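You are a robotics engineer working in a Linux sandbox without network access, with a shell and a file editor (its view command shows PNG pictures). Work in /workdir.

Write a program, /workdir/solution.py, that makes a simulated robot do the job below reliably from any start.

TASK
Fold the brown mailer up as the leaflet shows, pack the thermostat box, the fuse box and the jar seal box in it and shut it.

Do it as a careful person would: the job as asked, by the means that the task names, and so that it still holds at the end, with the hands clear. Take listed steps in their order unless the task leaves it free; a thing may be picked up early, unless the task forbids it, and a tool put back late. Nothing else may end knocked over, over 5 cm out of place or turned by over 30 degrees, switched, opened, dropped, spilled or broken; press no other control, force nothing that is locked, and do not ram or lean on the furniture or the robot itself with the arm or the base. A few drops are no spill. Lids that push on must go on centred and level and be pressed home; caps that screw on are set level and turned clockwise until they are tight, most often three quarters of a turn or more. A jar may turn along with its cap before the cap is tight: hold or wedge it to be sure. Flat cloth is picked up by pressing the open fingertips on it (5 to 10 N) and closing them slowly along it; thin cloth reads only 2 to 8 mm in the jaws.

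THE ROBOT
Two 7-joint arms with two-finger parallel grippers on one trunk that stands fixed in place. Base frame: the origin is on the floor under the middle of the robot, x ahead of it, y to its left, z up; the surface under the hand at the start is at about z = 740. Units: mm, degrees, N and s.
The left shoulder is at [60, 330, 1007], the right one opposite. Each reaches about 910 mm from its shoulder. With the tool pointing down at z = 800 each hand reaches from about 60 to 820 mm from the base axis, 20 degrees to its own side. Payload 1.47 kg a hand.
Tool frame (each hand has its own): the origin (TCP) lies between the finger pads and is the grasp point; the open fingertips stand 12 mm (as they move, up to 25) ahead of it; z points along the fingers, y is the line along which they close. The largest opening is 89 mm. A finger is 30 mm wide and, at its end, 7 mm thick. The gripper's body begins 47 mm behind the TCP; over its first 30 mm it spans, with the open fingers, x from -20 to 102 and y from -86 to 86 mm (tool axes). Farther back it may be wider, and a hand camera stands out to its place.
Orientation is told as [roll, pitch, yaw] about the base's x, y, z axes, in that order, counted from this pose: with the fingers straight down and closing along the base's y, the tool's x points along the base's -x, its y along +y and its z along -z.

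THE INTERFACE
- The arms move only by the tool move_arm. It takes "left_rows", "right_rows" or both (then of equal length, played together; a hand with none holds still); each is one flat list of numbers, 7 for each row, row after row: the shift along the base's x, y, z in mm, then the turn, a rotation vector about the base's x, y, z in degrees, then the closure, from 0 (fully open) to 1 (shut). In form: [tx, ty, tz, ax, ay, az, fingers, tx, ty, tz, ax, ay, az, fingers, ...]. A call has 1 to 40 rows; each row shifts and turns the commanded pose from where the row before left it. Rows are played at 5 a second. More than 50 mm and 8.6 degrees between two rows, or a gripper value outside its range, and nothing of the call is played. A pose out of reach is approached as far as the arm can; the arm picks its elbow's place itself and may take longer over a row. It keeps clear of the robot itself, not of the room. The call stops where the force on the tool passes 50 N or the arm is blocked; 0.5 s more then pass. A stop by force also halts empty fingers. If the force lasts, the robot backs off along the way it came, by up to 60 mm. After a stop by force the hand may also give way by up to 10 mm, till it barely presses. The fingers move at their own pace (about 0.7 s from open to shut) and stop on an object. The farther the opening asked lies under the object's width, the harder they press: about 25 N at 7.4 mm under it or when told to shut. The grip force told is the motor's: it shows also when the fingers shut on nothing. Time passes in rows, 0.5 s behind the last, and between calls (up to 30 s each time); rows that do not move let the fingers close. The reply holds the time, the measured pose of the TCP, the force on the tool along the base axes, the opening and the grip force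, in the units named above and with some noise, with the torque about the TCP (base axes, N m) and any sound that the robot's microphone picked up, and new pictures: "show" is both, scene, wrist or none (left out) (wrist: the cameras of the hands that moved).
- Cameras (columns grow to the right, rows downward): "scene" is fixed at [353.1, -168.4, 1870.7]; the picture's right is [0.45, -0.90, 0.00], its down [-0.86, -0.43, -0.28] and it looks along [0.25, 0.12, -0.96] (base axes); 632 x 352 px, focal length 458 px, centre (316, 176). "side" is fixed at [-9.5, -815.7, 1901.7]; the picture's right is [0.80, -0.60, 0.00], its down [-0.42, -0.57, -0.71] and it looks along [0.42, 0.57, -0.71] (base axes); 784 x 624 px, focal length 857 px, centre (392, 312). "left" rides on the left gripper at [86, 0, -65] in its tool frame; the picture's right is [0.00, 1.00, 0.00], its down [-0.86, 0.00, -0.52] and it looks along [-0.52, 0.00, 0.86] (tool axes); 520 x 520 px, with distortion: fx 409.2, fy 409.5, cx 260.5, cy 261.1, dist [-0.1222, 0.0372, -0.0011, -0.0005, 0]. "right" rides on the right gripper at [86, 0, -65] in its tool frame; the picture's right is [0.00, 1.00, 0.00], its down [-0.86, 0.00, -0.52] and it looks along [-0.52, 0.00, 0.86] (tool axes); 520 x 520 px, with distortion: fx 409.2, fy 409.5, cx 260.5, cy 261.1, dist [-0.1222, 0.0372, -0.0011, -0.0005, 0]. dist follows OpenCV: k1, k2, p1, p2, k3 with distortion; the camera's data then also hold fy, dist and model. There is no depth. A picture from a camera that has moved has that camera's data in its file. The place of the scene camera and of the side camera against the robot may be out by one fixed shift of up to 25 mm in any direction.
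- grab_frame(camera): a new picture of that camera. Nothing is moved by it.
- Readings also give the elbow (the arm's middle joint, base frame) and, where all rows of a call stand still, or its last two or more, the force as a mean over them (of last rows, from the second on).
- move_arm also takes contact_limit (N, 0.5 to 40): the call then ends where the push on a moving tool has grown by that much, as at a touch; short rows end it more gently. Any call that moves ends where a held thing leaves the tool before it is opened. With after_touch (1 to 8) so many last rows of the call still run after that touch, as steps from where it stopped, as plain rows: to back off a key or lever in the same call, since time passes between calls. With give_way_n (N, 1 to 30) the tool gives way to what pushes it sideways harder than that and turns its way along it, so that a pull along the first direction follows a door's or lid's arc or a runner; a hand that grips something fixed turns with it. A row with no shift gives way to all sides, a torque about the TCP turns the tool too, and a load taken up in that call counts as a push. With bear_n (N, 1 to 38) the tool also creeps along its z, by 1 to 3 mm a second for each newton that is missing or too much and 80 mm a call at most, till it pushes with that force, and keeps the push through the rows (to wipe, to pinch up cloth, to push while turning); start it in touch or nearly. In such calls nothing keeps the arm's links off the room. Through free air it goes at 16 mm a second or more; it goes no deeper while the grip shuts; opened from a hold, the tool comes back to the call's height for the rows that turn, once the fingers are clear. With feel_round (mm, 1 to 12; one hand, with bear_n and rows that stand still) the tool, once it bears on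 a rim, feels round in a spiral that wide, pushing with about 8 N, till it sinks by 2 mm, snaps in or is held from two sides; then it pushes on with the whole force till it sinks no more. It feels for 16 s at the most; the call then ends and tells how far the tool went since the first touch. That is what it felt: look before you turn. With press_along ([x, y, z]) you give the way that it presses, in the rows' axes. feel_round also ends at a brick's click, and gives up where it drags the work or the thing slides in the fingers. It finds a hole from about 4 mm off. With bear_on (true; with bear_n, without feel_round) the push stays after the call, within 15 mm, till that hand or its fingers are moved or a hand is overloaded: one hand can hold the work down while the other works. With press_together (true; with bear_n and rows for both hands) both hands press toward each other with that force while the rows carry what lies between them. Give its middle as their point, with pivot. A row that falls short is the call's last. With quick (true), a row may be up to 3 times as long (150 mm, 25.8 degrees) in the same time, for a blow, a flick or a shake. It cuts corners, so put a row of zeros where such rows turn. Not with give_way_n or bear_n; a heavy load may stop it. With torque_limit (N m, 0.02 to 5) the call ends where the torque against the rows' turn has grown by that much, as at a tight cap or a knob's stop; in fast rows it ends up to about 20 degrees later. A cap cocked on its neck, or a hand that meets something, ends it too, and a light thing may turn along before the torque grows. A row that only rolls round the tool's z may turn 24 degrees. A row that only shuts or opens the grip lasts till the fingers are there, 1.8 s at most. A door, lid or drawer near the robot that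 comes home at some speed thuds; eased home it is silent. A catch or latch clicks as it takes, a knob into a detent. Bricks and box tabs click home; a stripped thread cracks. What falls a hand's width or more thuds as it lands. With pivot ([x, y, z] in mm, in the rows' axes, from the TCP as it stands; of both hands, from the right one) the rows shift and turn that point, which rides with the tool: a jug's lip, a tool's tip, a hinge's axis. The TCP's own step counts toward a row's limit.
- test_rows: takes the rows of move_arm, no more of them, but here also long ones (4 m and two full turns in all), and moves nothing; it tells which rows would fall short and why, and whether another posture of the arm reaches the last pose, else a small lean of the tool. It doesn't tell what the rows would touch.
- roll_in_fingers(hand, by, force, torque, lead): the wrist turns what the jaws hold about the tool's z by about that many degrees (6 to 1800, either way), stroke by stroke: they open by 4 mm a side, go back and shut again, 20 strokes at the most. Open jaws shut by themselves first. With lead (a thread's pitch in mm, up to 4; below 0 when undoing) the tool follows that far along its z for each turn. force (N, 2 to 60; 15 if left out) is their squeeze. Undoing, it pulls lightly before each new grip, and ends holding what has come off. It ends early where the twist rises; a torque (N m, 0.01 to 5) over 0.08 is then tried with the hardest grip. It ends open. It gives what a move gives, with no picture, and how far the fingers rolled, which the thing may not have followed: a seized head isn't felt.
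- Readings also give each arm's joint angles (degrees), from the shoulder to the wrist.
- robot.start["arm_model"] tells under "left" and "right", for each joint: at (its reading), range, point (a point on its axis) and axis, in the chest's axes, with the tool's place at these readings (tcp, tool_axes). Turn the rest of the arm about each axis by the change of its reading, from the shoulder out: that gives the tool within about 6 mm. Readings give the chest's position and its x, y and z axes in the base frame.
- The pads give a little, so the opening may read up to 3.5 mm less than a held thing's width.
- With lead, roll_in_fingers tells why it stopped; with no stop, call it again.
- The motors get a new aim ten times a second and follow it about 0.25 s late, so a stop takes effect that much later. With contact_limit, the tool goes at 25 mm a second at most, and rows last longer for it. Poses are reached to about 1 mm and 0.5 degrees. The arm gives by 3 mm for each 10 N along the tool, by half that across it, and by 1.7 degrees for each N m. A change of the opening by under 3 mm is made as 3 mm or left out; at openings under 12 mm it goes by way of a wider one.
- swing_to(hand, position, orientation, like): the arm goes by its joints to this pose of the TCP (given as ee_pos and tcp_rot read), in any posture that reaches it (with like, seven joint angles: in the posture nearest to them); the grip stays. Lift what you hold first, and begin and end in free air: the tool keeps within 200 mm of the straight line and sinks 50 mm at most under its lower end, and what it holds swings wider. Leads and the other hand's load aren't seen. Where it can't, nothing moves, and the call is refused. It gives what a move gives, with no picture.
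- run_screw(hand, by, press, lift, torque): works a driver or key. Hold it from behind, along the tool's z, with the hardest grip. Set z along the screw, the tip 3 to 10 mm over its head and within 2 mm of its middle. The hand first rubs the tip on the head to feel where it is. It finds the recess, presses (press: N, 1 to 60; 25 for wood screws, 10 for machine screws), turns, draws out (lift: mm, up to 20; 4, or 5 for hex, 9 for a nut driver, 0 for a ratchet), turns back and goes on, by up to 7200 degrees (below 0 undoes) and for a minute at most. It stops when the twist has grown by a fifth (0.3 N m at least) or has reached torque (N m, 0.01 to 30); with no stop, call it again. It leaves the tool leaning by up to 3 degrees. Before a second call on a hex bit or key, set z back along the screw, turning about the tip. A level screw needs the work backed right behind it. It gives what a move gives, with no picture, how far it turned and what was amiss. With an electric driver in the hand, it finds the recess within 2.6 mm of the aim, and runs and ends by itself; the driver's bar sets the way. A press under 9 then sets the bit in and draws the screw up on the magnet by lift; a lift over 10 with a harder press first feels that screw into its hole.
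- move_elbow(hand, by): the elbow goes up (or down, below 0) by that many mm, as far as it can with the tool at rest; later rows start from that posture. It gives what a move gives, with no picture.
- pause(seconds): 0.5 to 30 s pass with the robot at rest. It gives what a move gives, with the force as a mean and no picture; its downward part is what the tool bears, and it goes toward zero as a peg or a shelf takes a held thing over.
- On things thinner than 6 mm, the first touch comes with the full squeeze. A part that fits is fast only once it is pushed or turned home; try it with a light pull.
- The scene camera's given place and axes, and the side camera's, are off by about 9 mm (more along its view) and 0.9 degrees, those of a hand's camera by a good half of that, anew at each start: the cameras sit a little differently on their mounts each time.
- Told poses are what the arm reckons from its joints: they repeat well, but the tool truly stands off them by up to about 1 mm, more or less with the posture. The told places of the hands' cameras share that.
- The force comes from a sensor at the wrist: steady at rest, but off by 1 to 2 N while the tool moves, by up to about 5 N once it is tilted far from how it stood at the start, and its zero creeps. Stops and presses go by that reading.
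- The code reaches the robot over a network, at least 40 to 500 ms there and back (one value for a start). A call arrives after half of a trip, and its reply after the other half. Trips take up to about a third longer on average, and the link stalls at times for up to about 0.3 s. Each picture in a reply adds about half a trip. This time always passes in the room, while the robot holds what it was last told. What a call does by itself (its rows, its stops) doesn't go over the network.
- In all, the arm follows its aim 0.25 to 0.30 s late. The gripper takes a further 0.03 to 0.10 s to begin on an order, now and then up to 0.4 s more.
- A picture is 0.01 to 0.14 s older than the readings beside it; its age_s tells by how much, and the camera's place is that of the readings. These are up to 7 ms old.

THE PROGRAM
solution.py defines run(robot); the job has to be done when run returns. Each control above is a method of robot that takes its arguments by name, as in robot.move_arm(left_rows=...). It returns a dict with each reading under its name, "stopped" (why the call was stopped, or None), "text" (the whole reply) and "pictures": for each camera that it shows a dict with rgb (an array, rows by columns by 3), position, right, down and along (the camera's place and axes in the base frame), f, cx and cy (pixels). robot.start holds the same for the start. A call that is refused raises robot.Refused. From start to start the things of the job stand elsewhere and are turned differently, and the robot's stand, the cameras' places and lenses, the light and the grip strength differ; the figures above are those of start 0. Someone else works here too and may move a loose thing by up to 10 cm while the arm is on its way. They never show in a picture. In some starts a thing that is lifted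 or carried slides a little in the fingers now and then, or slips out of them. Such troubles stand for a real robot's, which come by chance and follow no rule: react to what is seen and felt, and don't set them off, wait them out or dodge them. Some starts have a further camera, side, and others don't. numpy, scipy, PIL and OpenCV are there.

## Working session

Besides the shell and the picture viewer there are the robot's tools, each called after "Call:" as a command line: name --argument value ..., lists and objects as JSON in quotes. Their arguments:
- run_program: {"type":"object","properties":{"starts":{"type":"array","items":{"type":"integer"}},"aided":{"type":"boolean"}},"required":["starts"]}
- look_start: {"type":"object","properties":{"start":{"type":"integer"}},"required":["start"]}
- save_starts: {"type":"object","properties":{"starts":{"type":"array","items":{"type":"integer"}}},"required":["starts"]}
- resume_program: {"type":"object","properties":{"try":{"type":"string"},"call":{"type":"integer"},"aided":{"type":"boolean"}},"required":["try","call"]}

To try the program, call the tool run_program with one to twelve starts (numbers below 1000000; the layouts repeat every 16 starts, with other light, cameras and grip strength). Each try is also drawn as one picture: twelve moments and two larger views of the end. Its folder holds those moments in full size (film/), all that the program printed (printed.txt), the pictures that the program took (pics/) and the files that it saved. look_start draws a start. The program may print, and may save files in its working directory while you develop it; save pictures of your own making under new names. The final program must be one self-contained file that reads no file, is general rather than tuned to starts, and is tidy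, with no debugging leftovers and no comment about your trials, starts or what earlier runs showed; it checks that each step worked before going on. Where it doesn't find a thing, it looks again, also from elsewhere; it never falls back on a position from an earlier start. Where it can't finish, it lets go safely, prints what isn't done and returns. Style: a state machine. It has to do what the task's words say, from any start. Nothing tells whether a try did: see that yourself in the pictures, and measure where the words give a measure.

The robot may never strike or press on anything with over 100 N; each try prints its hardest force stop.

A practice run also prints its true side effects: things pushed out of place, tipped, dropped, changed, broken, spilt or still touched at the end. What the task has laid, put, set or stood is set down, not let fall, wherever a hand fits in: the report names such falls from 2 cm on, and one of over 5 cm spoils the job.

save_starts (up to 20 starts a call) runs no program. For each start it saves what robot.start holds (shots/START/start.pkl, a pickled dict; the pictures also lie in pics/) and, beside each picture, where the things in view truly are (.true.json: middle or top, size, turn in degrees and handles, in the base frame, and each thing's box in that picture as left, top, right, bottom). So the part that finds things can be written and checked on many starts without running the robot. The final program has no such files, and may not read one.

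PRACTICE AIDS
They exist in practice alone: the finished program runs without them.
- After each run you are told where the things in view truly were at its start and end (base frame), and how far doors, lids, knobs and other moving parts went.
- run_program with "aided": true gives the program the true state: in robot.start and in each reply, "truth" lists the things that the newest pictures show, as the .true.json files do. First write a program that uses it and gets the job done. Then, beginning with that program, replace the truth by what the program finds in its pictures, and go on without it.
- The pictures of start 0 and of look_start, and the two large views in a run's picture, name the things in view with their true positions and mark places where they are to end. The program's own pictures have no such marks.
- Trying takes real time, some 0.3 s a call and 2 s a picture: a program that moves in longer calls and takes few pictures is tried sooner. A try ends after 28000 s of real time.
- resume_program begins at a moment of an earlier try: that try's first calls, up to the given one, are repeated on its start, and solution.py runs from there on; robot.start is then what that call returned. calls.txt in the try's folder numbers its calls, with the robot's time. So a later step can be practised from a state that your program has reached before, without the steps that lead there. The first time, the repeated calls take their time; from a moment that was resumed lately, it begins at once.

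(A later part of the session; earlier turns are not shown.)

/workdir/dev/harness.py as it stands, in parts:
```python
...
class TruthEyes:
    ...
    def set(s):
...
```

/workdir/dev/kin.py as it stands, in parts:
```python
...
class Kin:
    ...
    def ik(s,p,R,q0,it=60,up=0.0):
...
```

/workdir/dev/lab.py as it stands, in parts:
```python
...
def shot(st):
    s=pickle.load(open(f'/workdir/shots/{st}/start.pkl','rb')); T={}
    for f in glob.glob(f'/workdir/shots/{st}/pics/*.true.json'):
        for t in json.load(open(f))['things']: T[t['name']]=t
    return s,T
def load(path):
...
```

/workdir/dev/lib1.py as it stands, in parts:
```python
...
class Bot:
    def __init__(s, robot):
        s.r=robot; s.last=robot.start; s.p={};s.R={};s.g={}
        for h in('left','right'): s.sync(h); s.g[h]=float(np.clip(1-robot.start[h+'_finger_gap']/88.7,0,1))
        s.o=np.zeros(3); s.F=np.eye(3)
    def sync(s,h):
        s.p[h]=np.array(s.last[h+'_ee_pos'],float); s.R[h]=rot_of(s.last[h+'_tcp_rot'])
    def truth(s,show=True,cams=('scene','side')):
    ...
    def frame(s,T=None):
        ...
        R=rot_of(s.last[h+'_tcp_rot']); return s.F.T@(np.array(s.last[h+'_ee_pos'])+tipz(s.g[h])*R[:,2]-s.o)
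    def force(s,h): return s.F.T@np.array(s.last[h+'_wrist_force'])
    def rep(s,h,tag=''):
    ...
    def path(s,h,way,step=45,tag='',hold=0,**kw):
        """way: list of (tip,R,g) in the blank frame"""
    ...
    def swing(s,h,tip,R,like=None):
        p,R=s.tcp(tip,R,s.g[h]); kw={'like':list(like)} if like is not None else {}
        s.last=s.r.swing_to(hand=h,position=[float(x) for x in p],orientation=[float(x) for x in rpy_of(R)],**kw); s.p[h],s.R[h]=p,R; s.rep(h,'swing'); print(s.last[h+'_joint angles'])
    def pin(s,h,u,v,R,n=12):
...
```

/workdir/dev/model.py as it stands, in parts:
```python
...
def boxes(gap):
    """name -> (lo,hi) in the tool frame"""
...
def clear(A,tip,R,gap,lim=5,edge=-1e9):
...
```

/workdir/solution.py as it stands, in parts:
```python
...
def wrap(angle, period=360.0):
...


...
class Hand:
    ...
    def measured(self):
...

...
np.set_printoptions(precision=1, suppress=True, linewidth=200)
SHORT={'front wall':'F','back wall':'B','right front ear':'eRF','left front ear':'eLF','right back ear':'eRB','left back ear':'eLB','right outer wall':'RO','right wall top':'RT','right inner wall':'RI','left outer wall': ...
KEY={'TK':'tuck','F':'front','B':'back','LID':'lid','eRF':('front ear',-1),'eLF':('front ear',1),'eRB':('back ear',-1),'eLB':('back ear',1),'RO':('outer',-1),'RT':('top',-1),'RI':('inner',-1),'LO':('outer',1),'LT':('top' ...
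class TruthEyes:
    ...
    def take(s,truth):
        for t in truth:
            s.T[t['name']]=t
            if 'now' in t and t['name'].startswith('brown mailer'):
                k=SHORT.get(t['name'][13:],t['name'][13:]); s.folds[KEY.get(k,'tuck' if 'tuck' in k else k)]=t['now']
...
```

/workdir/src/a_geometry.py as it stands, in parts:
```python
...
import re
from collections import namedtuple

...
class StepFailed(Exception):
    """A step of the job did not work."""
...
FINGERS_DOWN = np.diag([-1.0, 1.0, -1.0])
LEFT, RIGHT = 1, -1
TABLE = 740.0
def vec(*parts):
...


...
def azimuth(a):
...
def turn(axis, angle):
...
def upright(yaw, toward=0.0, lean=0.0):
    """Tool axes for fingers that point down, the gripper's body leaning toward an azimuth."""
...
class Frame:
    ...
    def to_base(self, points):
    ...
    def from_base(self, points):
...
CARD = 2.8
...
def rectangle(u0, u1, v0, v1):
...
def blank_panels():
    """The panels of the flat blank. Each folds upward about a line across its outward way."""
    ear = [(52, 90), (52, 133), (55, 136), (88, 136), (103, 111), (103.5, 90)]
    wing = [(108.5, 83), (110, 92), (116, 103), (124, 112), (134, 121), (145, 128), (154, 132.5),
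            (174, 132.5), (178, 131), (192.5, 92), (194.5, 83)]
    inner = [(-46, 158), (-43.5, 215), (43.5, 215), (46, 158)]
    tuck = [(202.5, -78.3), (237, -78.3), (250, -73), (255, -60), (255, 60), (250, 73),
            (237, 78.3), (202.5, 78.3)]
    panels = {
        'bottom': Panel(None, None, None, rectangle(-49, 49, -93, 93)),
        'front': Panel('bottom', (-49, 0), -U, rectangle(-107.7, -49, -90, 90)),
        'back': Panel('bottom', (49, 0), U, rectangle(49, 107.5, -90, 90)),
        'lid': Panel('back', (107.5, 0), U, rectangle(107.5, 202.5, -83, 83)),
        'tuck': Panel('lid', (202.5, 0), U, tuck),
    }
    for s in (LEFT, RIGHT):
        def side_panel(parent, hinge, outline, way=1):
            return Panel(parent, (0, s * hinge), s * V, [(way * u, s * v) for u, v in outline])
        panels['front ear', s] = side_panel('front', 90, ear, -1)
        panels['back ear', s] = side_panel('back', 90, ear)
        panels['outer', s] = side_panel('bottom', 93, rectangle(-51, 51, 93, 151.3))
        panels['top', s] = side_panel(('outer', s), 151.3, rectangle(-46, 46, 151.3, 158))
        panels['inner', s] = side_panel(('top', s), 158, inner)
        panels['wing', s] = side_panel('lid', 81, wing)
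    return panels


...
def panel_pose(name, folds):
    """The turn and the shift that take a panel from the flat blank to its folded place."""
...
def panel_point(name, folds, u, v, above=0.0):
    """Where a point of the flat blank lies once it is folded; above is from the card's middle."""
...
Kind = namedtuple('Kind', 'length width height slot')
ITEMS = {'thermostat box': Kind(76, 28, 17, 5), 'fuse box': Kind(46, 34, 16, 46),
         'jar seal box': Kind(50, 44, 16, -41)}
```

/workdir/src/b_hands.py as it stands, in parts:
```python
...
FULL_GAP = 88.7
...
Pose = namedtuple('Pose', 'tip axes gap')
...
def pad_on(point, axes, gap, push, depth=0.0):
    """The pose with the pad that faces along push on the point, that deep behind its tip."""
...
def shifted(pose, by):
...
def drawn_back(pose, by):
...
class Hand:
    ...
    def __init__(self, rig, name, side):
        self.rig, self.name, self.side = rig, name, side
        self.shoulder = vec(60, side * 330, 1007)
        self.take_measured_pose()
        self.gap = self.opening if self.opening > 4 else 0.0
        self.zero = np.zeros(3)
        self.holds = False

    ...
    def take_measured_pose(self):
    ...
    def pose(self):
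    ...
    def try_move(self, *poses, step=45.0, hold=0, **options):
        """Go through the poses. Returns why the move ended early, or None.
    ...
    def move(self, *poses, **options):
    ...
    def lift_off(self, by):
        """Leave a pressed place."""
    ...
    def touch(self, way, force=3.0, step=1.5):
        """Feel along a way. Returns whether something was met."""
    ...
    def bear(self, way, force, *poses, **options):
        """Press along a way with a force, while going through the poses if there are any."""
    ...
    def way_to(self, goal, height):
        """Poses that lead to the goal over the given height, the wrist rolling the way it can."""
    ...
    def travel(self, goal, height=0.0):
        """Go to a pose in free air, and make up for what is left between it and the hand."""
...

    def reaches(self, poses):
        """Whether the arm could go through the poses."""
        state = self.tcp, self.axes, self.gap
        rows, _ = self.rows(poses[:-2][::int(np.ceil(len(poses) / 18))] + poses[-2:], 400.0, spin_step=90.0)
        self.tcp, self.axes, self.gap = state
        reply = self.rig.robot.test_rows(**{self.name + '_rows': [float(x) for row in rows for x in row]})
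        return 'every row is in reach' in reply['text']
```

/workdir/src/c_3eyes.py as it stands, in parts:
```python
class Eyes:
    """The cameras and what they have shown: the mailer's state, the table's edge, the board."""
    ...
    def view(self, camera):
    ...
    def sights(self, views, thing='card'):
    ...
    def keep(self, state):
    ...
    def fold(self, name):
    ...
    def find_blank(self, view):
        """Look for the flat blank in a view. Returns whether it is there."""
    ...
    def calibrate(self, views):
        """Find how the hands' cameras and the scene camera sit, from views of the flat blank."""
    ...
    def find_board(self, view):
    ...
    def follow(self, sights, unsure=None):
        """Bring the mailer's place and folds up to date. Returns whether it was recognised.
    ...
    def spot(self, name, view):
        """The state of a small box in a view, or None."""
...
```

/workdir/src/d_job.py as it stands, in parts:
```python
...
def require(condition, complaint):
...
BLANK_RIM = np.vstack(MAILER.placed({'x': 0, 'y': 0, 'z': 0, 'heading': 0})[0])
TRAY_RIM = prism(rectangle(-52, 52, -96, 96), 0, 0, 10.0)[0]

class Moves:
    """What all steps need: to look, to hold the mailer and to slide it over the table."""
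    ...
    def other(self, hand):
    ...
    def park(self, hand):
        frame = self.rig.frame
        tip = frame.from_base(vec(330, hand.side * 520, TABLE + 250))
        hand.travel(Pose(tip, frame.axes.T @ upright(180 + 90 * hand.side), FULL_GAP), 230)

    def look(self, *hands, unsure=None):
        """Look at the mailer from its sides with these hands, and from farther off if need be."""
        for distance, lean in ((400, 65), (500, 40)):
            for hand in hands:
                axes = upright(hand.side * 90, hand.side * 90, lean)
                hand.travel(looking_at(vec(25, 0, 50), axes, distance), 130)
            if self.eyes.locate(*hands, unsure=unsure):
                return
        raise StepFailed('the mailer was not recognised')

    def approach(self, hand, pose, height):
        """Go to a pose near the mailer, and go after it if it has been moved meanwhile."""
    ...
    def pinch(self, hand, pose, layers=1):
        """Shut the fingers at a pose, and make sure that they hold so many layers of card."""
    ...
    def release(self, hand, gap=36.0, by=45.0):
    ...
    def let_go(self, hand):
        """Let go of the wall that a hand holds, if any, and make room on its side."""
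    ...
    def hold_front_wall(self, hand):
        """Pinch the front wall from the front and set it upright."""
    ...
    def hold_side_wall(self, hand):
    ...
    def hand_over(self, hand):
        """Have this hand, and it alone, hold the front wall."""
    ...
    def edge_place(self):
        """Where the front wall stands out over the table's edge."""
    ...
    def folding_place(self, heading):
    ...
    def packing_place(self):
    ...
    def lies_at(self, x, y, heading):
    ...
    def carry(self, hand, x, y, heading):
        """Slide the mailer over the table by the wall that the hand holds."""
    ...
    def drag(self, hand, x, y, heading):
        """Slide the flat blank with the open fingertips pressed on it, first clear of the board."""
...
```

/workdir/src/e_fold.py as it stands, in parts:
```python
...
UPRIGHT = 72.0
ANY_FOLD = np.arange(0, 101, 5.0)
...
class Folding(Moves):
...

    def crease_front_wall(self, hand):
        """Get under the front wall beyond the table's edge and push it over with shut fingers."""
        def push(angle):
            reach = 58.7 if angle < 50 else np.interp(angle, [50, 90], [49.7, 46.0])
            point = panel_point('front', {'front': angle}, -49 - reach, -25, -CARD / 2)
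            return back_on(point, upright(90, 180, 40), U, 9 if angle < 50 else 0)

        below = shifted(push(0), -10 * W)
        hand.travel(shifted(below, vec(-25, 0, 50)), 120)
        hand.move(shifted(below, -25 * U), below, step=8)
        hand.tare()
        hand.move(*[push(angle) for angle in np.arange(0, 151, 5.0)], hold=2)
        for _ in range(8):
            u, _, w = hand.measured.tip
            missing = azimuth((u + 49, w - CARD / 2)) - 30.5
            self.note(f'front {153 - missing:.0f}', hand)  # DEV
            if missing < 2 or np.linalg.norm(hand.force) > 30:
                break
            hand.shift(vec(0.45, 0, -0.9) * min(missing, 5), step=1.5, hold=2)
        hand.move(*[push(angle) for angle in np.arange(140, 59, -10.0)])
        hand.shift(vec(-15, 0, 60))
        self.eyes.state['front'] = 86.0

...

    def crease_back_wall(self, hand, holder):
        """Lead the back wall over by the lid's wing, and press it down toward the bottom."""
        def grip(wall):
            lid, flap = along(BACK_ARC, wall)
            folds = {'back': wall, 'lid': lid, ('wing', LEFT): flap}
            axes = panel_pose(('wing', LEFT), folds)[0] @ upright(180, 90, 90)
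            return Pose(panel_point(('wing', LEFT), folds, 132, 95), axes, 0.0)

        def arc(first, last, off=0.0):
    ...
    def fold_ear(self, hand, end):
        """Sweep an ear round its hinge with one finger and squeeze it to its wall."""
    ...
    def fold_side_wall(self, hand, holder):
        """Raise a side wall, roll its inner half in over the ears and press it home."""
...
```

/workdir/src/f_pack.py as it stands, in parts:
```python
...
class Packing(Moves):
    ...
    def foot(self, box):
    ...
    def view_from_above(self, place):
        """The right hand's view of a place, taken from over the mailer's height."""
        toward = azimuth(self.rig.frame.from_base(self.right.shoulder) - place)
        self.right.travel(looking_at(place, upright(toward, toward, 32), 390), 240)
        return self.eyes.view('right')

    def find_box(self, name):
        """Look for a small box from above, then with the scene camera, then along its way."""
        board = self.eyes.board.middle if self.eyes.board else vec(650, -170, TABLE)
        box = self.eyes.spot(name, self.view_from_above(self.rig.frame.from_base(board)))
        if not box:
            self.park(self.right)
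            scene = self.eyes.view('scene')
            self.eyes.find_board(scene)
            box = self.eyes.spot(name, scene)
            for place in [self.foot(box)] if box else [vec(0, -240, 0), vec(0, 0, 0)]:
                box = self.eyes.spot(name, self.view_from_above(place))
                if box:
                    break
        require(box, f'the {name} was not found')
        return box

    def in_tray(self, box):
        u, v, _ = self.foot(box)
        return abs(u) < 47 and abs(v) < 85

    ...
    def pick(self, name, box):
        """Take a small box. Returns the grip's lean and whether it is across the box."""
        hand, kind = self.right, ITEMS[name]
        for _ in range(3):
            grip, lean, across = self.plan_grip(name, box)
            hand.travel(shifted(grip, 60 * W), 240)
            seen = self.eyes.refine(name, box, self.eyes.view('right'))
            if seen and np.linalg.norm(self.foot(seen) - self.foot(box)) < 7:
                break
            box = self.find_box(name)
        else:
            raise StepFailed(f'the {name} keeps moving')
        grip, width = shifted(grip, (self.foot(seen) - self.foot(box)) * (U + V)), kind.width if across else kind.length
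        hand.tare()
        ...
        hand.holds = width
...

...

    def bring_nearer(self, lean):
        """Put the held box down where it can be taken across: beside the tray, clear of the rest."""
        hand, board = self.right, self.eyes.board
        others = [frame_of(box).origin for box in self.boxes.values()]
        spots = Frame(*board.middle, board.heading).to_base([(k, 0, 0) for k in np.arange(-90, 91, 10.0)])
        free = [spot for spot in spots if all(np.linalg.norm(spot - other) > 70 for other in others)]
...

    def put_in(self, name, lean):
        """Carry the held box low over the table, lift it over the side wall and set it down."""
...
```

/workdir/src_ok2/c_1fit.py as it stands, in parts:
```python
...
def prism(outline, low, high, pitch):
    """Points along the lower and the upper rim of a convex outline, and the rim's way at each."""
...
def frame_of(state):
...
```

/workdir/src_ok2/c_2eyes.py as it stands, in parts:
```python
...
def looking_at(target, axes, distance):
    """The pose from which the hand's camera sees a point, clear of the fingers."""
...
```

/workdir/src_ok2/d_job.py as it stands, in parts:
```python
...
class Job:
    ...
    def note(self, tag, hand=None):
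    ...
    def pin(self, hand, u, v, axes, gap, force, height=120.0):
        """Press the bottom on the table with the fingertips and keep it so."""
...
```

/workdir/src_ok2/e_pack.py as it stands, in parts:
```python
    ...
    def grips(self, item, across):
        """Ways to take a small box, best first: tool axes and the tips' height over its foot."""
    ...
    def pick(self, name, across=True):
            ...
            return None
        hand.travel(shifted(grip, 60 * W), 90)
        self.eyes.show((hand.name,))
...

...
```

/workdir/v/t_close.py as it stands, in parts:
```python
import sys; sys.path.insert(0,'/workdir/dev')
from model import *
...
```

```bash
cd /workdir; cat > src/g_lid.py <<'EOF'


# ---------------------------------------------------------------------------------- the lid

class Closing(Moves):
    """Bend the lid's flaps and lead them into the tray."""

    def lid_folds(self, **others):
        return {'back': self.eyes.fold('back'), 'lid': self.eyes.fold('lid'), **others}

    def crease_tuck(self, hand):
        """Pinch the end of the tuck flap and roll it round its hinge."""
        def grip(fold, gap=0.0):
            folds = self.lid_folds(tuck=fold)
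            axes = turn(W, hand.side * 72) @ upright(180 + 90 * hand.side, 0, 90)
            return Pose(panel_point('tuck', folds, 228, hand.side * 56), panel_pose('tuck', folds)[0] @ axes, gap)

        first = self.eyes.fold('tuck')
        hand.travel(drawn_back(grip(first, 46.0), 60), 190)
        hand.move(grip(first, 46.0), step=12)
        self.pinch(hand, grip(first))
        hand.move(*[grip(fold) for fold in np.linspace(first, 125, 21)], hold=2)
        hand.move(*[grip(fold) for fold in np.arange(117, 70, -7.5)], hold=1)
        self.release(hand, 24.0, 95.0)
        self.eyes.state['tuck'] = 66.0

    def fold_wing(self, hand):
        """Sweep a wing round its hinge with the shut fingers, then squeeze it to the lid."""
        folds = self.lid_folds()
        axes = turn(V, 90 - folds['back'] - folds['lid']) @ upright(hand.side * 90, hand.side * 90, 75)

        def at(inward, outward, gap):
            return pad_on(panel_point('lid', folds, 161, hand.side * (81 + outward), inward), axes, gap, U)

        sweep = (-12, 34), (10, 30), (26, 19), (32, 3), (30, -12), (22, -26)
        hand.travel(at(-34, 85, 0.0), 130)
        hand.move(at(-34, 34, 0.0), step=15)
        hand.move(*[at(*place, 0.0) for place in sweep], step=7, hold=1)
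        hand.move(at(30, 0, 0.0), at(28, 32, 0.0), at(28, 32, 56.0), step=12, hold=2)
        hand.move(at(30, 0, 56.0), at(28, -24, 56.0), step=7)
        hand.move(at(9, -24, 10.5), step=4, hold=3)
        self.note('wing squeezed', hand)  # DEV
        hand.move(at(26, -24, 50.0), step=6, hold=1)
        hand.move(at(26, 8, 50.0), at(20, 70, 50.0), step=15)
        self.eyes.state['wing', hand.side] = 88.0

    def lead_lid_in(self, hand):
        """Take the lid and the bent tuck flap between the fingertips and lead the flap in."""
        def on_lid(lid, behind):
            return panel_point('lid', {'back': 90, 'lid': lid}, 202.5 - behind, 0, -CARD / 2)

        def wedge(lid):
            lean = min(lid, np.interp(lid, [10, 66], [10, 22]))
            halves = np.radians([lid - lean, 53 - lid + lean])
            depth = 31 * np.cos(halves[1])
            gap = np.sum(depth * np.tan(halves) + CARD / 2 / np.cos(halves))
            return pad_on(on_lid(lid, depth / np.cos(halves[0])), upright(90, 180, lean), gap, -U)

        first = self.eyes.fold('lid') + self.eyes.fold('back') - 90
        closed = wedge(first)
        wide = shifted(closed._replace(gap=54.0), -2 * U)
        self.approach(hand, drawn_back(wide, 55), 230)
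        hand.move(drawn_back(wide, -10), step=6)
        hand.move(pad_on(on_lid(first, 27), closed.axes, 14.0, -U), step=4, hold=3)
        self.note('tuck squeezed', hand)  # DEV
        hand.move(pad_on(on_lid(first, 24), closed.axes, 30.0, -U), closed, step=4, hold=2)
        hand.move(*[wedge(lid) for lid in np.linspace(first, 56, 20)[1:]], hold=1)
        self.note('56', hand, True)  # DEV
        hand.move(*[wedge(lid) for lid in np.linspace(56, 66, 5)[1:]], hold=1)
        self.note('66', hand, True)  # DEV
        hand.move(*[pad_on(on_lid(67, 40), upright(90, 180, lean), gap, -U)
                    for lean, gap in ((16, 46), (8, 54), (0, 64))], hold=1)
        hand.move(*[pad_on(on_lid(lid, 40), upright(90), 64.0, -U) for lid in np.linspace(67, 88, 9)[1:]], hold=1)
        hand.move(Pose(on_lid(88, 25), upright(90), 0.0), step=4, hold=2)
        hand.bear(-W, 12.0, hold=8)
        self.note('lid pressed', hand)  # DEV
        hand.lift_off(60 * W)
        self.eyes.state.update({'lid': 90.0, 'tuck': 90.0})
EOF
cat > src/h_states.py <<'EOF'


# ---------------------------------------------------------------------------------- the job

class Job(Folding, Packing, Closing):
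    """The state machine. Each state does one step, checks it and names the state to follow."""

    def __init__(self, robot):
        super().__init__(robot)
        self.boxes = {}
        self.packed = set()

    def run(self, state='survey'):
        failures = Counter()
        while state != 'done':
            try:
                self.note('STATE ' + state)  # DEV
                if failures[state] and state != 'survey':
                    self.look(self.left, self.right, unsure=self.at_stake(state))
                state = getattr(self, state)()
            except (StepFailed, self.rig.robot.Refused) as trouble:
                print(f"{state.replace('_', ' ')}: {trouble}")
                failures[state] += 1
                self.back_off()
                if failures[state] > 2:
                    print(f"Not done: {state.replace('_', ' ')} and the steps after it.")
                    return
        print('The mailer is folded, packed and shut.')

    def at_stake(self, state):
        """The folds that a state changes, with the angles that they may have."""
        side = LEFT if 'left' in state else RIGHT
        names = {'front_wall': ['front'], 'back_wall': ['back', ('wing', LEFT)],
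                 'ears': [('back ear', side), ('front ear', side)],
                 'side': [('outer', side), ('top', side), ('inner', side)],
                 'tuck': ['tuck'], 'wing': [('wing', side)], 'shut': ['lid', 'tuck']}
        return {name: ANY_FOLD for word, its in names.items() if word in state for name in its}

    def back_off(self):
        """Let go of everything and take both hands out of the way."""
        for hand in (self.right, self.left):
            try:
                hand.take_measured_pose()
                if hand.holds and abs(hand.opening - hand.holds) < 4:
                    hand.touch(-hand.pose.tip[2] * W, 3.0, step=3.0)
                hand.holds = 0
                hand.try_move(hand.pose._replace(gap=min(hand.opening + 20, FULL_GAP)), hold=1)
                hand.try_move(drawn_back(hand.pose, 70), step=15)
                self.park(hand)
            except (StepFailed, self.rig.robot.Refused) as trouble:
                print(f'backing off: {trouble}')
        self.holding.clear()

    def check(self, state, *hands):
        """Look at the folds that a state has changed."""
        self.look(*hands, unsure=self.at_stake(state))

    def stands(self, name, angle=UPRIGHT):
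        return self.eyes.fold(name) > angle

    def survey(self):
        eyes = self.eyes
        if not eyes.find_blank(eyes.view('scene')):
            self.park(self.left)
            self.park(self.right)
            if not eyes.find_blank(eyes.view('scene')):
                self.left.travel(looking_at(vec(30, 0, 0), upright(60), 520), 230)
                require(eyes.find_blank(eyes.view('left')), 'the blank was not found')
        views = []
        for hand, rolls, lean in ((self.left, (40, 120, 200), 15), (self.right, (285, 185, 85), 25)):
            target = vec(50, hand.side * 60, 0)
            outward = azimuth(target - self.rig.frame.from_base(hand.shoulder))
            for roll in rolls:
                hand.travel(looking_at(target, upright(outward + roll, outward + 180, lean), 340), 150)
                views.append(eyes.view(hand.name))
            self.park(hand)
        eyes.calibrate(views + [eyes.view('scene')])
        return 'slide_to_edge'

    def slide_to_edge(self):
        for _ in range(3):
            if self.lies_at(*self.edge_place()):
                return 'front_wall'
            self.drag(self.left, *self.edge_place())
            self.look(self.left)
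        raise StepFailed("the blank does not follow to the table's edge")

    def front_wall(self):
        if not self.stands('front'):
            self.pin(self.left)
            if abs(self.rig.frame.origin[0] - self.edge_place()[0]) > 12 or abs(self.rig.frame.heading - 12) > 7:
                self.left.lift_off(70 * W)
                return 'slide_to_edge'
            self.crease_front_wall(self.right)
            self.check('front_wall', self.right)
            require(self.stands('front'), 'the front wall has sprung back')
            self.hold_front_wall(self.right)
            self.left.lift_off(70 * W)
            self.left.travel(Pose(vec(100, 200, 100), upright(180), 50.0))
        return 'back_wall'

    def back_wall(self):
        if not self.stands('back', 80):
            self.hand_over(self.right)
            self.carry(self.right, *self.folding_place(20))
            self.look(self.left)
            self.crease_back_wall(self.left, self.right)
            self.check('back_wall', self.left, self.right)
            require(self.stands('back', 80), 'the back wall has sprung back')
        return 'right_ears'

    def ears(self, hand):
        holder = self.other(hand)
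        self.hand_over(holder)
        self.carry(holder, *self.folding_place(15))
        self.look(hand)
        ends = [end for end in ('back', 'front') if not self.stands((end + ' ear', hand.side), 55)]
        for end in ends:
            self.fold_ear(hand, end)
        self.check(hand.name + '_ears', hand)
        require(all(self.stands((end + ' ear', hand.side), 55) for end in ends), 'an ear has sprung back')

    def right_ears(self):
        self.ears(self.right)
        return 'left_ears'

    def left_ears(self):
        self.ears(self.left)
        return 'left_side'

    def side(self, hand):
        holder = self.other(hand)
        if self.holding.get(holder) != 'front':
            self.hand_over(holder)
            self.carry(holder, *self.folding_place(15))
            self.look(hand)
        self.fold_side_wall(hand, holder)
        self.check(hand.name + '_side', hand)
        require(self.stands(('outer', hand.side), 82), 'the side wall has sprung back')

    def left_side(self):
        self.side(self.left)
        return 'right_side'

    def right_side(self):
        self.side(self.right)
        return 'slide_to_boxes'

    def slide_to_boxes(self):
        self.hand_over(self.left)
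        self.carry(self.left, *self.packing_place())
        self.let_go(self.left)
        self.look(self.left, self.right)
        return 'choose_box'

    def choose_box(self):
        """Find the small boxes that are still to be packed, and take the nearest next."""
        self.boxes = {name: self.find_box(name) for name in ITEMS if name not in self.packed}
        self.packed |= {name for name, box in self.boxes.items() if self.in_tray(box)}
        return 'pack'

    def pack(self):
        while len(self.packed) < len(ITEMS):
            name = min(set(ITEMS) - self.packed,
                       key=lambda it: np.linalg.norm(frame_of(self.boxes[it]).origin - self.right.shoulder))
            lean, across = self.pick(name, self.boxes.pop(name))
            if across:
                self.put_in(name, lean)
                self.packed.add(name)
            else:
                self.bring_nearer(lean)
                self.boxes[name] = self.find_box(name)
        return 'tuck'

    def tuck(self):
        if not self.stands('tuck', 50):
            self.hold_side_wall(self.left)
            self.look(self.right)
            self.crease_tuck(self.right)
            self.check('tuck', self.right)
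            require(self.stands('tuck', 50), 'the tuck flap has sprung back')
        return 'right_wing'

    def wing(self, hand):
        if not self.stands(('wing', hand.side), 78):
            self.hold_side_wall(self.other(hand))
            self.let_go(hand)
            self.look(hand)
            self.fold_wing(hand)
            self.check(hand.name + '_wing', hand)
            require(self.stands(('wing', hand.side), 78), 'the wing has sprung back')

    def right_wing(self):
        self.wing(self.right)
        return 'left_wing'

    def left_wing(self):
        self.wing(self.left)
        return 'shut'

    def shut(self):
        self.let_go(self.right)
        self.look(self.left, self.right)
        self.lead_lid_in(self.left)
        self.check('shut', self.left, self.right)
        require(self.stands('lid', 84), 'the lid does not stay shut')
        return 'done'


def run(robot):
    Job(robot).run()
EOF
sed -i 's/from collections import namedtuple/from collections import Counter, namedtuple/' src/a_geometry.py; sed -i 's/self.holds = False/self.holds = 0/' src/b_hands.py
```

```text
(no output)
```

```bash
cd /workdir; python3 - <<'EOF'
p='/workdir/src/h_states.py'; s=open(p).read()
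a=s.index("    def choose_box("); b=s.index("    def tuck(")
s=s[:a]+'''    def pack(self):
        """Put the nearest of the small boxes into the tray."""
        boxes = self.find_boxes([name for name in ITEMS if name not in self.packed])
        self.packed |= {name for name, box in boxes.items() if self.in_tray(box)}
        waiting = {name: frame_of(box).origin for name, box in boxes.items() if name not in self.packed}
        if waiting:
            name = min(waiting, key=lambda it: np.linalg.norm(waiting[it] - self.right.shoulder))
            lean, across = self.pick(name, boxes[name])
            if not across:
                self.bring_nearer(lean, [place for other, place in waiting.items() if other != name])
                lean, across = self.pick(name, self.find_boxes([name])[name])
                require(across, f'the {name} cannot be taken across')
            self.put_in(name, lean)
            self.packed.add(name)
        return 'pack' if len(self.packed) < len(ITEMS) else 'tuck'

'''+s[b:]
s=s.replace("return 'choose_box'","return 'pack'").replace("        self.boxes = {}\n","")
s=s.replace('''        failures = Counter()
        while state != 'done':
            try:''','''        failures = Counter()
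        while state != 'done':
            step = state, len(self.packed)
            try:''').replace("failures[state]","failures[step]")
open(p,'w').write(s)
p='/workdir/src/f_pack.py'; s=open(p).read()
a=s.index("    def find_box("); b=s.index("    def in_tray(")
s=s[:a]+'''    def find_boxes(self, names):
        board = self.eyes.board.middle if self.eyes.board else vec(650, -170, TABLE)
        view = self.view_from_above(self.rig.frame.from_base(board))
        return {name: self.eyes.spot(name, view) or self.search_box(name) for name in names}

    def search_box(self, name):
        """Look for a small box with the scene camera, and along the way to the tray."""
        self.park(self.right)
        scene = self.eyes.view('scene')
        self.eyes.find_board(scene)
        box = self.eyes.spot(name, scene)
        for place in ([self.foot(box)] if box else []) + [vec(0, -240, 0), vec(0, 0, 0)]:
            box = self.eyes.spot(name, self.view_from_above(place))
            if box:
                return box
        raise StepFailed(f'the {name} was not found')

'''+s[b:]
s=s.replace("box = self.find_box(name)","box = self.find_boxes([name])[name]")
s=s.replace("def bring_nearer(self, lean):","def bring_nearer(self, lean, others):").replace("        others = [frame_of(box).origin for box in self.boxes.values()]\n","")
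s=s.replace("Put the held box down where it can be taken across: beside the tray, clear of the rest.","Set the held box down on the board's nearest free place.")
open(p,'w').write(s)
EOF
cat > dev/harness.py <<'EOF'


# ================================================================= DEV ONLY
import pickle
np.set_printoptions(precision=1, suppress=True, linewidth=220)
SHORT={'front wall':'F','back wall':'B','right front ear':'eRF','left front ear':'eLF','right back ear':'eRB','left back ear':'eLB','right outer wall':'RO','right wall top':'RT','right inner wall':'RI','left outer wall':'LO','left wall top':'LT','left inner wall':'LI','lid':'LID','tuck flap':'TK','right lid wing':'wR','left lid wing':'wL'}
KEY={'TK':'tuck','F':'front','B':'back','LID':'lid','eRF':('front ear',-1),'eLF':('front ear',1),'eRB':('back ear',-1),'eLB':('back ear',1),'RO':('outer',-1),'RT':('top',-1),'RI':('inner',-1),'LO':('outer',1),'LT':('top',1),'LI':('inner',1),'wR':('wing',-1),'wL':('wing',1)}
class Spy:
    def __init__(s,robot): s.r=robot; s.T={}; s.fresh={}; s.calls=0; s.pics=0; s.log=[]; s.take(robot.start)
    def __getattr__(s,k): return getattr(s.r,k)
    def take(s,r):
        for t in r.get('truth') or []: s.T[t['name']]=s.fresh[t['name']]=t
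    def grab_frame(s,camera):
        r=s.r.grab_frame(camera=camera); s.take(r); s.pics+=1; return r
    def move_arm(s,**k):
        s.fresh={}; s.calls+=1; return s.r.move_arm(**k)
    def folds(s): return {SHORT[n[13:]]:t['now'] for n,t in s.fresh.items() if n[13:] in SHORT and 'now' in t}
def _note(self,tag,hand=None,show=False):
    r=self.rig.reply; snd=self.rig.sounds[self.heard:]; self.heard=len(self.rig.sounds); spy=self.rig.robot
    if tag.startswith('STATE'): spy.log.append(('state',tag[6:],spy.calls,dict(self.eyes.state),dict(self.eyes.table),self.eyes.edge,self.eyes.board and tuple(self.eyes.board),{h.name:w for h,w in self.holding.items()},set(self.packed))); dump(spy)
    print(f"{tag} t={r['time_s']:.0f} #{spy.calls}",*([hand.name[0],hand.measured.tip,'F',hand.force,'gap',hand.opening] if hand else []),snd or '')
    if show and spy.T:
        spy.grab_frame('scene'); m=spy.fresh.get('brown mailer')
        print('      true',m and (m['centre'],m['yaw']+90),' '.join(f'{k}={v:.0f}' for k,v in sorted(spy.folds().items()) if abs(v)>2))
Moves.note=_note; Moves.heard=0
def dump(spy): pickle.dump(spy.log,open('log.pkl','wb'))
_view,_follow,_spot,_refine,_calibrate=Eyes.view,Eyes.follow,Eyes.spot,Eyes.refine,Eyes.calibrate
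def view(self,camera):
    v=_view(self,camera); v.index=self.rig.robot.pics; self.rig.robot.log.append(('view',v.index,camera,np.packbits(v.hidden))); return v
def report(self,tag):
    spy=self.rig.robot; s=self.state; m=spy.fresh.get('brown mailer'); tf=spy.folds()
    place=np.array([s['x'],s['y'],s['heading']])
    err='' if not m else np.array([s['x']-m['centre'][0],s['y']-m['centre'][1],wrap(s['heading']-m['yaw']-90)])
    fo=' '.join(f"{k}={s.get(n,0):.0f}"+(f"/{tf[k]:.0f}" if k in tf and abs(tf[k]-s.get(n,0))>3.5 else '') for k,n in KEY.items() if (k in tf and abs(tf[k]-s.get(n,0))>3.5) or (n in self.asked))
    print('   ',tag,place,'err',err,f'{self.share:.2f}',fo)
def follow(self,sights,unsure=None):
    f=self.rig.frame; spy=self.rig.robot; self.asked=unsure or {}
    spy.log.append(('follow',[v.index for v,_ in sights],{**self.state,'x':f.origin[0],'y':f.origin[1],'heading':f.heading},unsure,dict(spy.fresh),dict(self.table)))
    ok=_follow(self,sights,unsure); report(self,f"{'see' if ok else 'LOST'} p{sights[0][0].index} "+''.join(v.camera[0] for v,_ in sights)); return ok
def calibrate(self,views):
    _calibrate(self,views); self.share=0; self.asked={}; report(self,'calib'); print('    edge',round(self.edge,1),self.board and np.array([*self.board.middle[:2],*self.board[1:]]))
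def item(f):
    def g(self,name,*a):
        b=f(self,name,*a); t=self.rig.robot.fresh.get(name)
        self.rig.robot.log.append((f.__name__,name,a[-1].index,dict(a[0]) if len(a)>1 else dict(self.state),t,dict(self.table)))
        print('   ',f.__name__,name,f'p{a[-1].index}',b and np.array([b[k] for k in('x','y','z','heading')]),f'{self.share:.2f}',b and t and np.array([b['x']-t['centre'][0],b['y']-t['centre'][1],wrap(b['heading']-t['yaw'],180)])); return b
    return g
Eyes.view,Eyes.follow,Eyes.spot,Eyes.refine,Eyes.calibrate=view,follow,item(_spot),item(_refine),calibrate
def run(robot):
    spy=Spy(robot); job=Job(spy); state='survey'
    if RESUME:
        _,state,_,job.eyes.state,job.eyes.table,job.eyes.edge,board,holding,job.packed=pickle.loads(RESUME)
        job.eyes.board=board and Patch(*board); job.eyes.keep(job.eyes.state); job.holding={getattr(job,h):w for h,w in holding.items()}
        for h in job.holding: h.gap=0.; h.take_measured_pose()
    try: job.run(state)
    finally: dump(spy)
EOF
cat > build.sh <<'EOF'
#!/bin/bash
# usage: build.sh [final | RUN STATE [nth]]   -> solution.py
cd /workdir
if [ "$1" = final ]; then cat src/[a-h]_*.py | grep -v '# DEV' > solution.py
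else cat src/[a-h]_*.py dev/harness.py > solution.py
python3 - "$@" >> solution.py <<'PY'
import sys,pickle,glob
if len(sys.argv)<3: print('RESUME=None')
else:
    d=glob.glob(f'/workdir/runs/{sys.argv[1]}*')[0]; f=glob.glob(d+'/**/log.pkl',recursive=True)[0]
    e=[e for e in pickle.load(open(f,'rb')) if e[0]=='state' and e[1]==sys.argv[2]][int(sys.argv[3]) if len(sys.argv)>3 else 0]
    print('RESUME=',repr(pickle.dumps(e))); print('resume',d,'after move',e[2],file=sys.stderr)
PY
fi
python3 -c "import ast;ast.parse(open('/workdir/solution.py').read())"
EOF
./build.sh; head -30 runs/049_start4/calls.txt | cut -c1-150
```

```text
1 2.4 s move_arm
2 2.5 s grab_frame
3 6.1 s move_arm
4 7.0 s move_arm
5 7.1 s grab_frame
6 10.7 s move_arm
7 10.8 s grab_frame
8 15.0 s move_arm
9 17.9 s move_arm
10 18.0 s grab_frame
11 22.0 s move_arm
12 23.0 s move_arm
13 23.0 s grab_frame
14 27.1 s move_arm
15 27.1 s grab_frame
16 30.5 s move_arm
17 31.5 s move_arm
18 31.6 s grab_frame
19 36.6 s move_arm
20 36.6 s grab_frame
```

```bash
cd /workdir; python3 - <<'EOF'
p='/workdir/dev/harness.py'; s=open(p).read()
s=s.replace("s.take(r); s.pics+=1; return r","s.take(r); s.pics+=1; s.calls+=1; return r\n    def test_rows(s,**k):\n        s.calls+=1; return s.r.test_rows(**k)")
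s=s.replace("_,state,_,job.eyes.state","_,state,spy.calls,job.eyes.state")
open(p,'w').write(s)
EOF
cat > dev/fake.py <<'EOF'
"""dry run: ideal robot with IK reach check, stubbed eyes.  usage: fake.py starts..."""
import sys,pickle,glob,json,io,contextlib,numpy as np
sys.path.insert(0,'/workdir/dev')
from kin import Kin
from scipy.spatial.transform import Rotation as Rot
src=''.join(open(f).read() for f in sorted(glob.glob('/workdir/src/[a-h]_*.py')))
G={}; exec(compile(src,'solution','exec'),G); globals().update({k:v for k,v in G.items() if not k.startswith('__')})
np.set_printoptions(precision=0,suppress=True,linewidth=200)
class Fake:
    class Refused(Exception): pass
    def __init__(s,start):
        s.start=start; s.K={h:Kin(start,h) for h in('left','right')}; s.t=0; s.bad={}; s.where=''
        s.q={h:np.array(start[h+'_joint angles']) for h in s.K}; s.p={h:np.array(start[h+'_ee_pos']) for h in s.K}
        s.R={h:Rot.from_euler('xyz',start[h+'_tcp_rot'],True).as_matrix()@FINGERS_DOWN for h in s.K}; s.g={h:88. for h in s.K}
    def go(s,h,rows,sub=1):
        p,R,q,worst=s.p[h],s.R[h],s.q[h],(0,0)
        for r in np.array(rows).reshape(-1,7):
            n=int(max(1,np.ceil(np.linalg.norm(r[:3])/50),np.ceil(np.linalg.norm(r[3:6])/9)))
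            assert sub>1 or (np.linalg.norm(r[:3])<=50.01 and np.linalg.norm(r[3:6])<=8.6),r
            for _ in range(n):
                p=p+r[:3]/n; R=Rot.from_rotvec(r[3:6]/n,True).as_matrix()@R
                q,e,a=s.K[h].ik(p,R,q,12)
                if e>2 or a>1: q,e,a=s.K[h].ik(p,R,q,80)
                if e+a>sum(worst[:2]): worst=(round(e),round(a),q,p)
        return p,R,q,worst,r[6]
    def move_arm(s,**k):
        for h in s.K:
            if h+'_rows' in k:
                assert 0<len(k[h+'_rows'])<=280
                s.p[h],s.R[h],s.q[h],w,g=s.go(h,k[h+'_rows']); s.g[h]=88.7*(1-g); s.t+=len(k[h+'_rows'])/35+.8
                if w[0]>2 or w[1]>1: s.bad[s.where,h]=max(s.bad.get((s.where,h),(0,0)),w,key=lambda w:w[0]+w[1])
        out={'stopped':None,'text':'','time_s':s.t}
        for h in s.K: out.update({h+'_ee_pos':s.p[h],h+'_tcp_rot':Rot.from_matrix(s.R[h]@FINGERS_DOWN).as_euler('xyz',True),h+'_finger_gap':s.g[h],h+'_wrist_force':[0,0,0],h+'_elbow':[0,0,1300]})
        return out
    def test_rows(s,**k):
        w=s.go('right',k['right_rows'],2)[3]; return {'text':'every row is in reach' if w[0]<=2 and w[1]<=1 else 'no'}
EDGE={0:450,1:497,2:497,3:540,4:446,5:497,6:447,7:450,8:497,9:450,10:450,11:447,12:425,13:545,14:440,15:485}
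for st in map(int,sys.argv[1:]):
    start=pickle.load(open(f'/workdir/shots/{st}/start.pkl','rb')); T={}
    for f in glob.glob(f'/workdir/shots/{st}/pics/*.true.json'): T.update({t['name']:t for t in json.load(open(f))['things']})
    robot=Fake(start); G['require']=lambda *a:None
    def note(self,tag,*a):
        if tag.startswith('STATE'): robot.where=tag[6:]
    Moves.note=note; job=Job(robot); e=job.eyes; m=T['brown mailer']
    B={n:dict(x=T[n]['centre'][0],y=T[n]['centre'][1],z=750,heading=T[n]['yaw']) for n in ITEMS}
    e.view=lambda c:None; e.calibrate=lambda v:None; e.edge=EDGE[st]
    e.board=Patch(vec(*T['fuse box']['centre'][:2],750),269,129,T['fuse box']['yaw']+90)
    e.find_blank=lambda v:e.keep(dict(x=m['centre'][0],y=m['centre'][1],z=740,heading=m['yaw']+90)) or True
    def locate(*a,**k):
        f=job.rig.frame; e.state.update(x=f.origin[0],y=f.origin[1],heading=f.heading); return True
    e.locate=locate; e.spot=lambda n,v:B[n]; e.refine=lambda n,b,v:b; grips=[]
    pg,bn=job.plan_grip,job.bring_nearer
    def plan(n,b): r=pg(n,b); grips.append((n,r[1],r[2])); return r
    def near(lean,o):
        bn(lean,o); n=grips[-1][0]; p=job.rig.frame.to_base(job.right.pose.tip); B[n].update(x=p[0],y=p[1])
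    job.plan_grip,job.bring_nearer=plan,near
    job.run(); print(st,'t',round(robot.t),'places',*[np.array(p) for p in(job.edge_place(),job.folding_place(15),job.packing_place())],[(n[:4],l,a) for n,l,a in grips])
    for k,w in robot.bad.items(): print('    ',k,*w)
EOF
(python3 dev/fake.py 0 13 > v/f1.txt 2>&1 & python3 dev/fake.py 1 4 > v/f2.txt 2>&1; wait); cat v/f1.txt v/f2.txt
```

```text
The mailer is folded, packed and shut.
0 t 725 places [517 200  12] [555 205  15] [570 115   3] [('jar ', 12, True), ('fuse', 12, True), ('ther', 12, True)]
     ('back_wall', 'left') 0 5 [ -20.   45.  -10.  108.   70.  100. -175.] [522. 318. 813.]
     ('left_wing', 'left') 45 10 [ -25.   80.   57.    9. -171.  -95.   88.] [583. 345. 996.]
     ('shut', 'left') 44 21 [ 35.  72. -94.  37. -95. -95.  90.] [628. 118. 992.]
pack: the thermostat box is out of reach
pack: the thermostat box is out of reach
pack: the thermostat box is out of reach
Not done: pack and the steps after it.
13 t 635 places [612 215  12] [625 240  15] [607 115   3] [('jar ', 12, True), ('fuse', 12, True), ('ther', 12, False)]
     ('back_wall', 'right') 29 1 [ -3.  76.  67.  32.   1.  84. -87.] [716.  30. 996.]
     ('right_ears', 'right') 29 1 [ -3.  76.  67.  32.   1.  84. -87.] [716.  30. 996.]
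     ('pack', 'right') 1575 152 [-175.   64. -105.   -3.  155.   16.  108.] [ 704. -243.  785.]
The mailer is folded, packed and shut.
1 t 749 places [564 200  12] [577 205  15] [570 115   3] [('jar ', 12, True), ('fuse', 18, True), ('ther', 32, False), ('ther', 12, True)]
     ('front_wall', 'right') 0 7 [ 54.   7.  -2. 130. -59.  26. 175.] [414.  75. 894.]
     ('back_wall', 'left') 0 3 [ -19.   47.  -10.  104.   72.  100. -175.] [544. 318. 813.]
     ('pack', 'right') 32 1 [  3.  58.  20.  30.  -1.  86. 111.] [ 786. -156. 1000.]
The mailer is folded, packed and shut.
4 t 736 places [513 200  12] [555 205  15] [570 115   3] [('ther', 12, True), ('fuse', 12, True), ('jar ', 12, False), ('jar ', 12, True)]
     ('back_wall', 'left') 0 5 [ -20.   45.   -9.  108.   70.   99. -175.] [522. 318. 813.]
     ('left_wing', 'left') 45 10 [ -25.   80.   62.    9. -175.  -95.   89.] [583. 345. 996.]
     ('shut', 'left') 44 22 [ 35.  72. -95.  37. -95. -95.  90.] [628. 118. 992.]
```

```bash
cd /workdir; python3 - <<'EOF'
p='/workdir/src/d_job.py'; s=open(p).read()
s=s.replace("""                axes = upright(hand.side * 90, hand.side * 90, lean)
                hand.travel(looking_at(vec(25, 0, 50), axes, distance), 130)
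""","""                axes = upright(hand.side * 112, hand.side * 112, lean)
                hand.wander(looking_at(vec(25, 0, 50), axes, distance), 130)
""")
s=s.replace("TRAY_RIM = prism(rectangle(-52, 52, -96, 96), 0, 0, 10.0)[0]","TRAY_RIM = prism([(-52, -96), (52, -122), (52, 122), (-52, 96)], 0, 0, 10.0)[0]")
s=s.replace("hand.travel(Pose(tip, frame.axes.T","hand.wander(Pose(tip, frame.axes.T")
open(p,'w').write(s)
p='/workdir/src/b_hands.py'; s=open(p).read()
s=s.replace('''    def reaches(''','''    def wander(self, goal, height):
        """Go toward a pose that need not be met, as far as the arm reaches."""
        if np.linalg.norm(self.pose.tip - goal.tip) < 10 and np.allclose(self.pose.axes, goal.axes, atol=0.1):
            return
        ended = self.try_move(*self.way_to(goal, height), hold=2)
        if ended not in (None, 'out of reach'):
            raise StepFailed(f'the {self.name} hand stopped: {ended}')
        self.take_measured_pose()

    def reaches(''')
open(p,'w').write(s)
p='/workdir/src/f_pack.py'; s=open(p).read()
s=s.replace("hand.travel(shifted(grip, 60 * W), 240)","hand.travel(shifted(grip, 60 * W), 90)").replace("self.right.travel(looking_at(place, upright(toward, toward, 32), 390), 240)","self.right.wander(looking_at(place, upright(toward, toward, 28), 385), 240)")
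open(p,'w').write(s)
p='/workdir/src/h_states.py'; s=open(p).read()
s=s.replace("hand.travel(looking_at(target","hand.wander(looking_at(target").replace("self.left.travel(looking_at(vec(30","self.left.wander(looking_at(vec(30")
open(p,'w').write(s)
EOF
(python3 dev/fake.py 13 3 > v/f1.txt 2>&1 & python3 dev/fake.py 1 11 > v/f2.txt 2>&1; wait); cat v/f1.txt v/f2.txt | grep -v "left_wing\|'shut"; ./build.sh
```

```text
pack: the thermostat box is out of reach
pack: the thermostat box is out of reach
The mailer is folded, packed and shut.
13 t 746 places [612 215  12] [625 240  15] [607 140   3] [('jar ', 12, True), ('fuse', 12, True), ('ther', 12, True)]
     ('right_ears', 'right') 25 1 [ 19.  98.  57.  11.   0.  52. -83.] [774. 123. 772.]
     ('pack', 'right') 485 154 [ 74. 118.  60.  -3.  63. 178. 133.] [ 439. -306. 1000.]
     ('tuck', 'left') 110 3 [ 175.   -8. -175.  128.  175.   -3. -175.] [542. 226. 849.]
pack: the thermostat box is out of reach
pack: the thermostat box is out of reach
pack: the thermostat box is out of reach
Not done: pack and the steps after it.
3 t 595 places [607 200  12] [620 215  15] [602 115   3] [('jar ', 12, True), ('fuse', 12, True)]
     ('right_ears', 'right') 10 1 [  31.  105. -115.   26.  175.   76.  -85.] [769.  98. 772.]
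     ('pack', 'right') 553 78 [ 175. -116. -147.   -3.  175.  -95.   86.] [ 610.   74. 1013.]
The mailer is folded, packed and shut.
1 t 723 places [564 200  12] [577 205  15] [570 115   3] [('jar ', 12, True), ('fuse', 18, True), ('ther', 32, False), ('ther', 12, True)]
     ('front_wall', 'right') 0 7 [ 54.   7.  -2. 130. -59.  26. 175.] [414.  75. 894.]
The mailer is folded, packed and shut.
11 t 687 places [514 225  12] [555 235  15] [570 120   3] [('jar ', 12, True), ('fuse', 12, True), ('ther', 12, True)]
     ('front_wall', 'right') 0 9 [ 85.   7. -26. 131. -54.  29. 175.] [370.  97. 894.]
```

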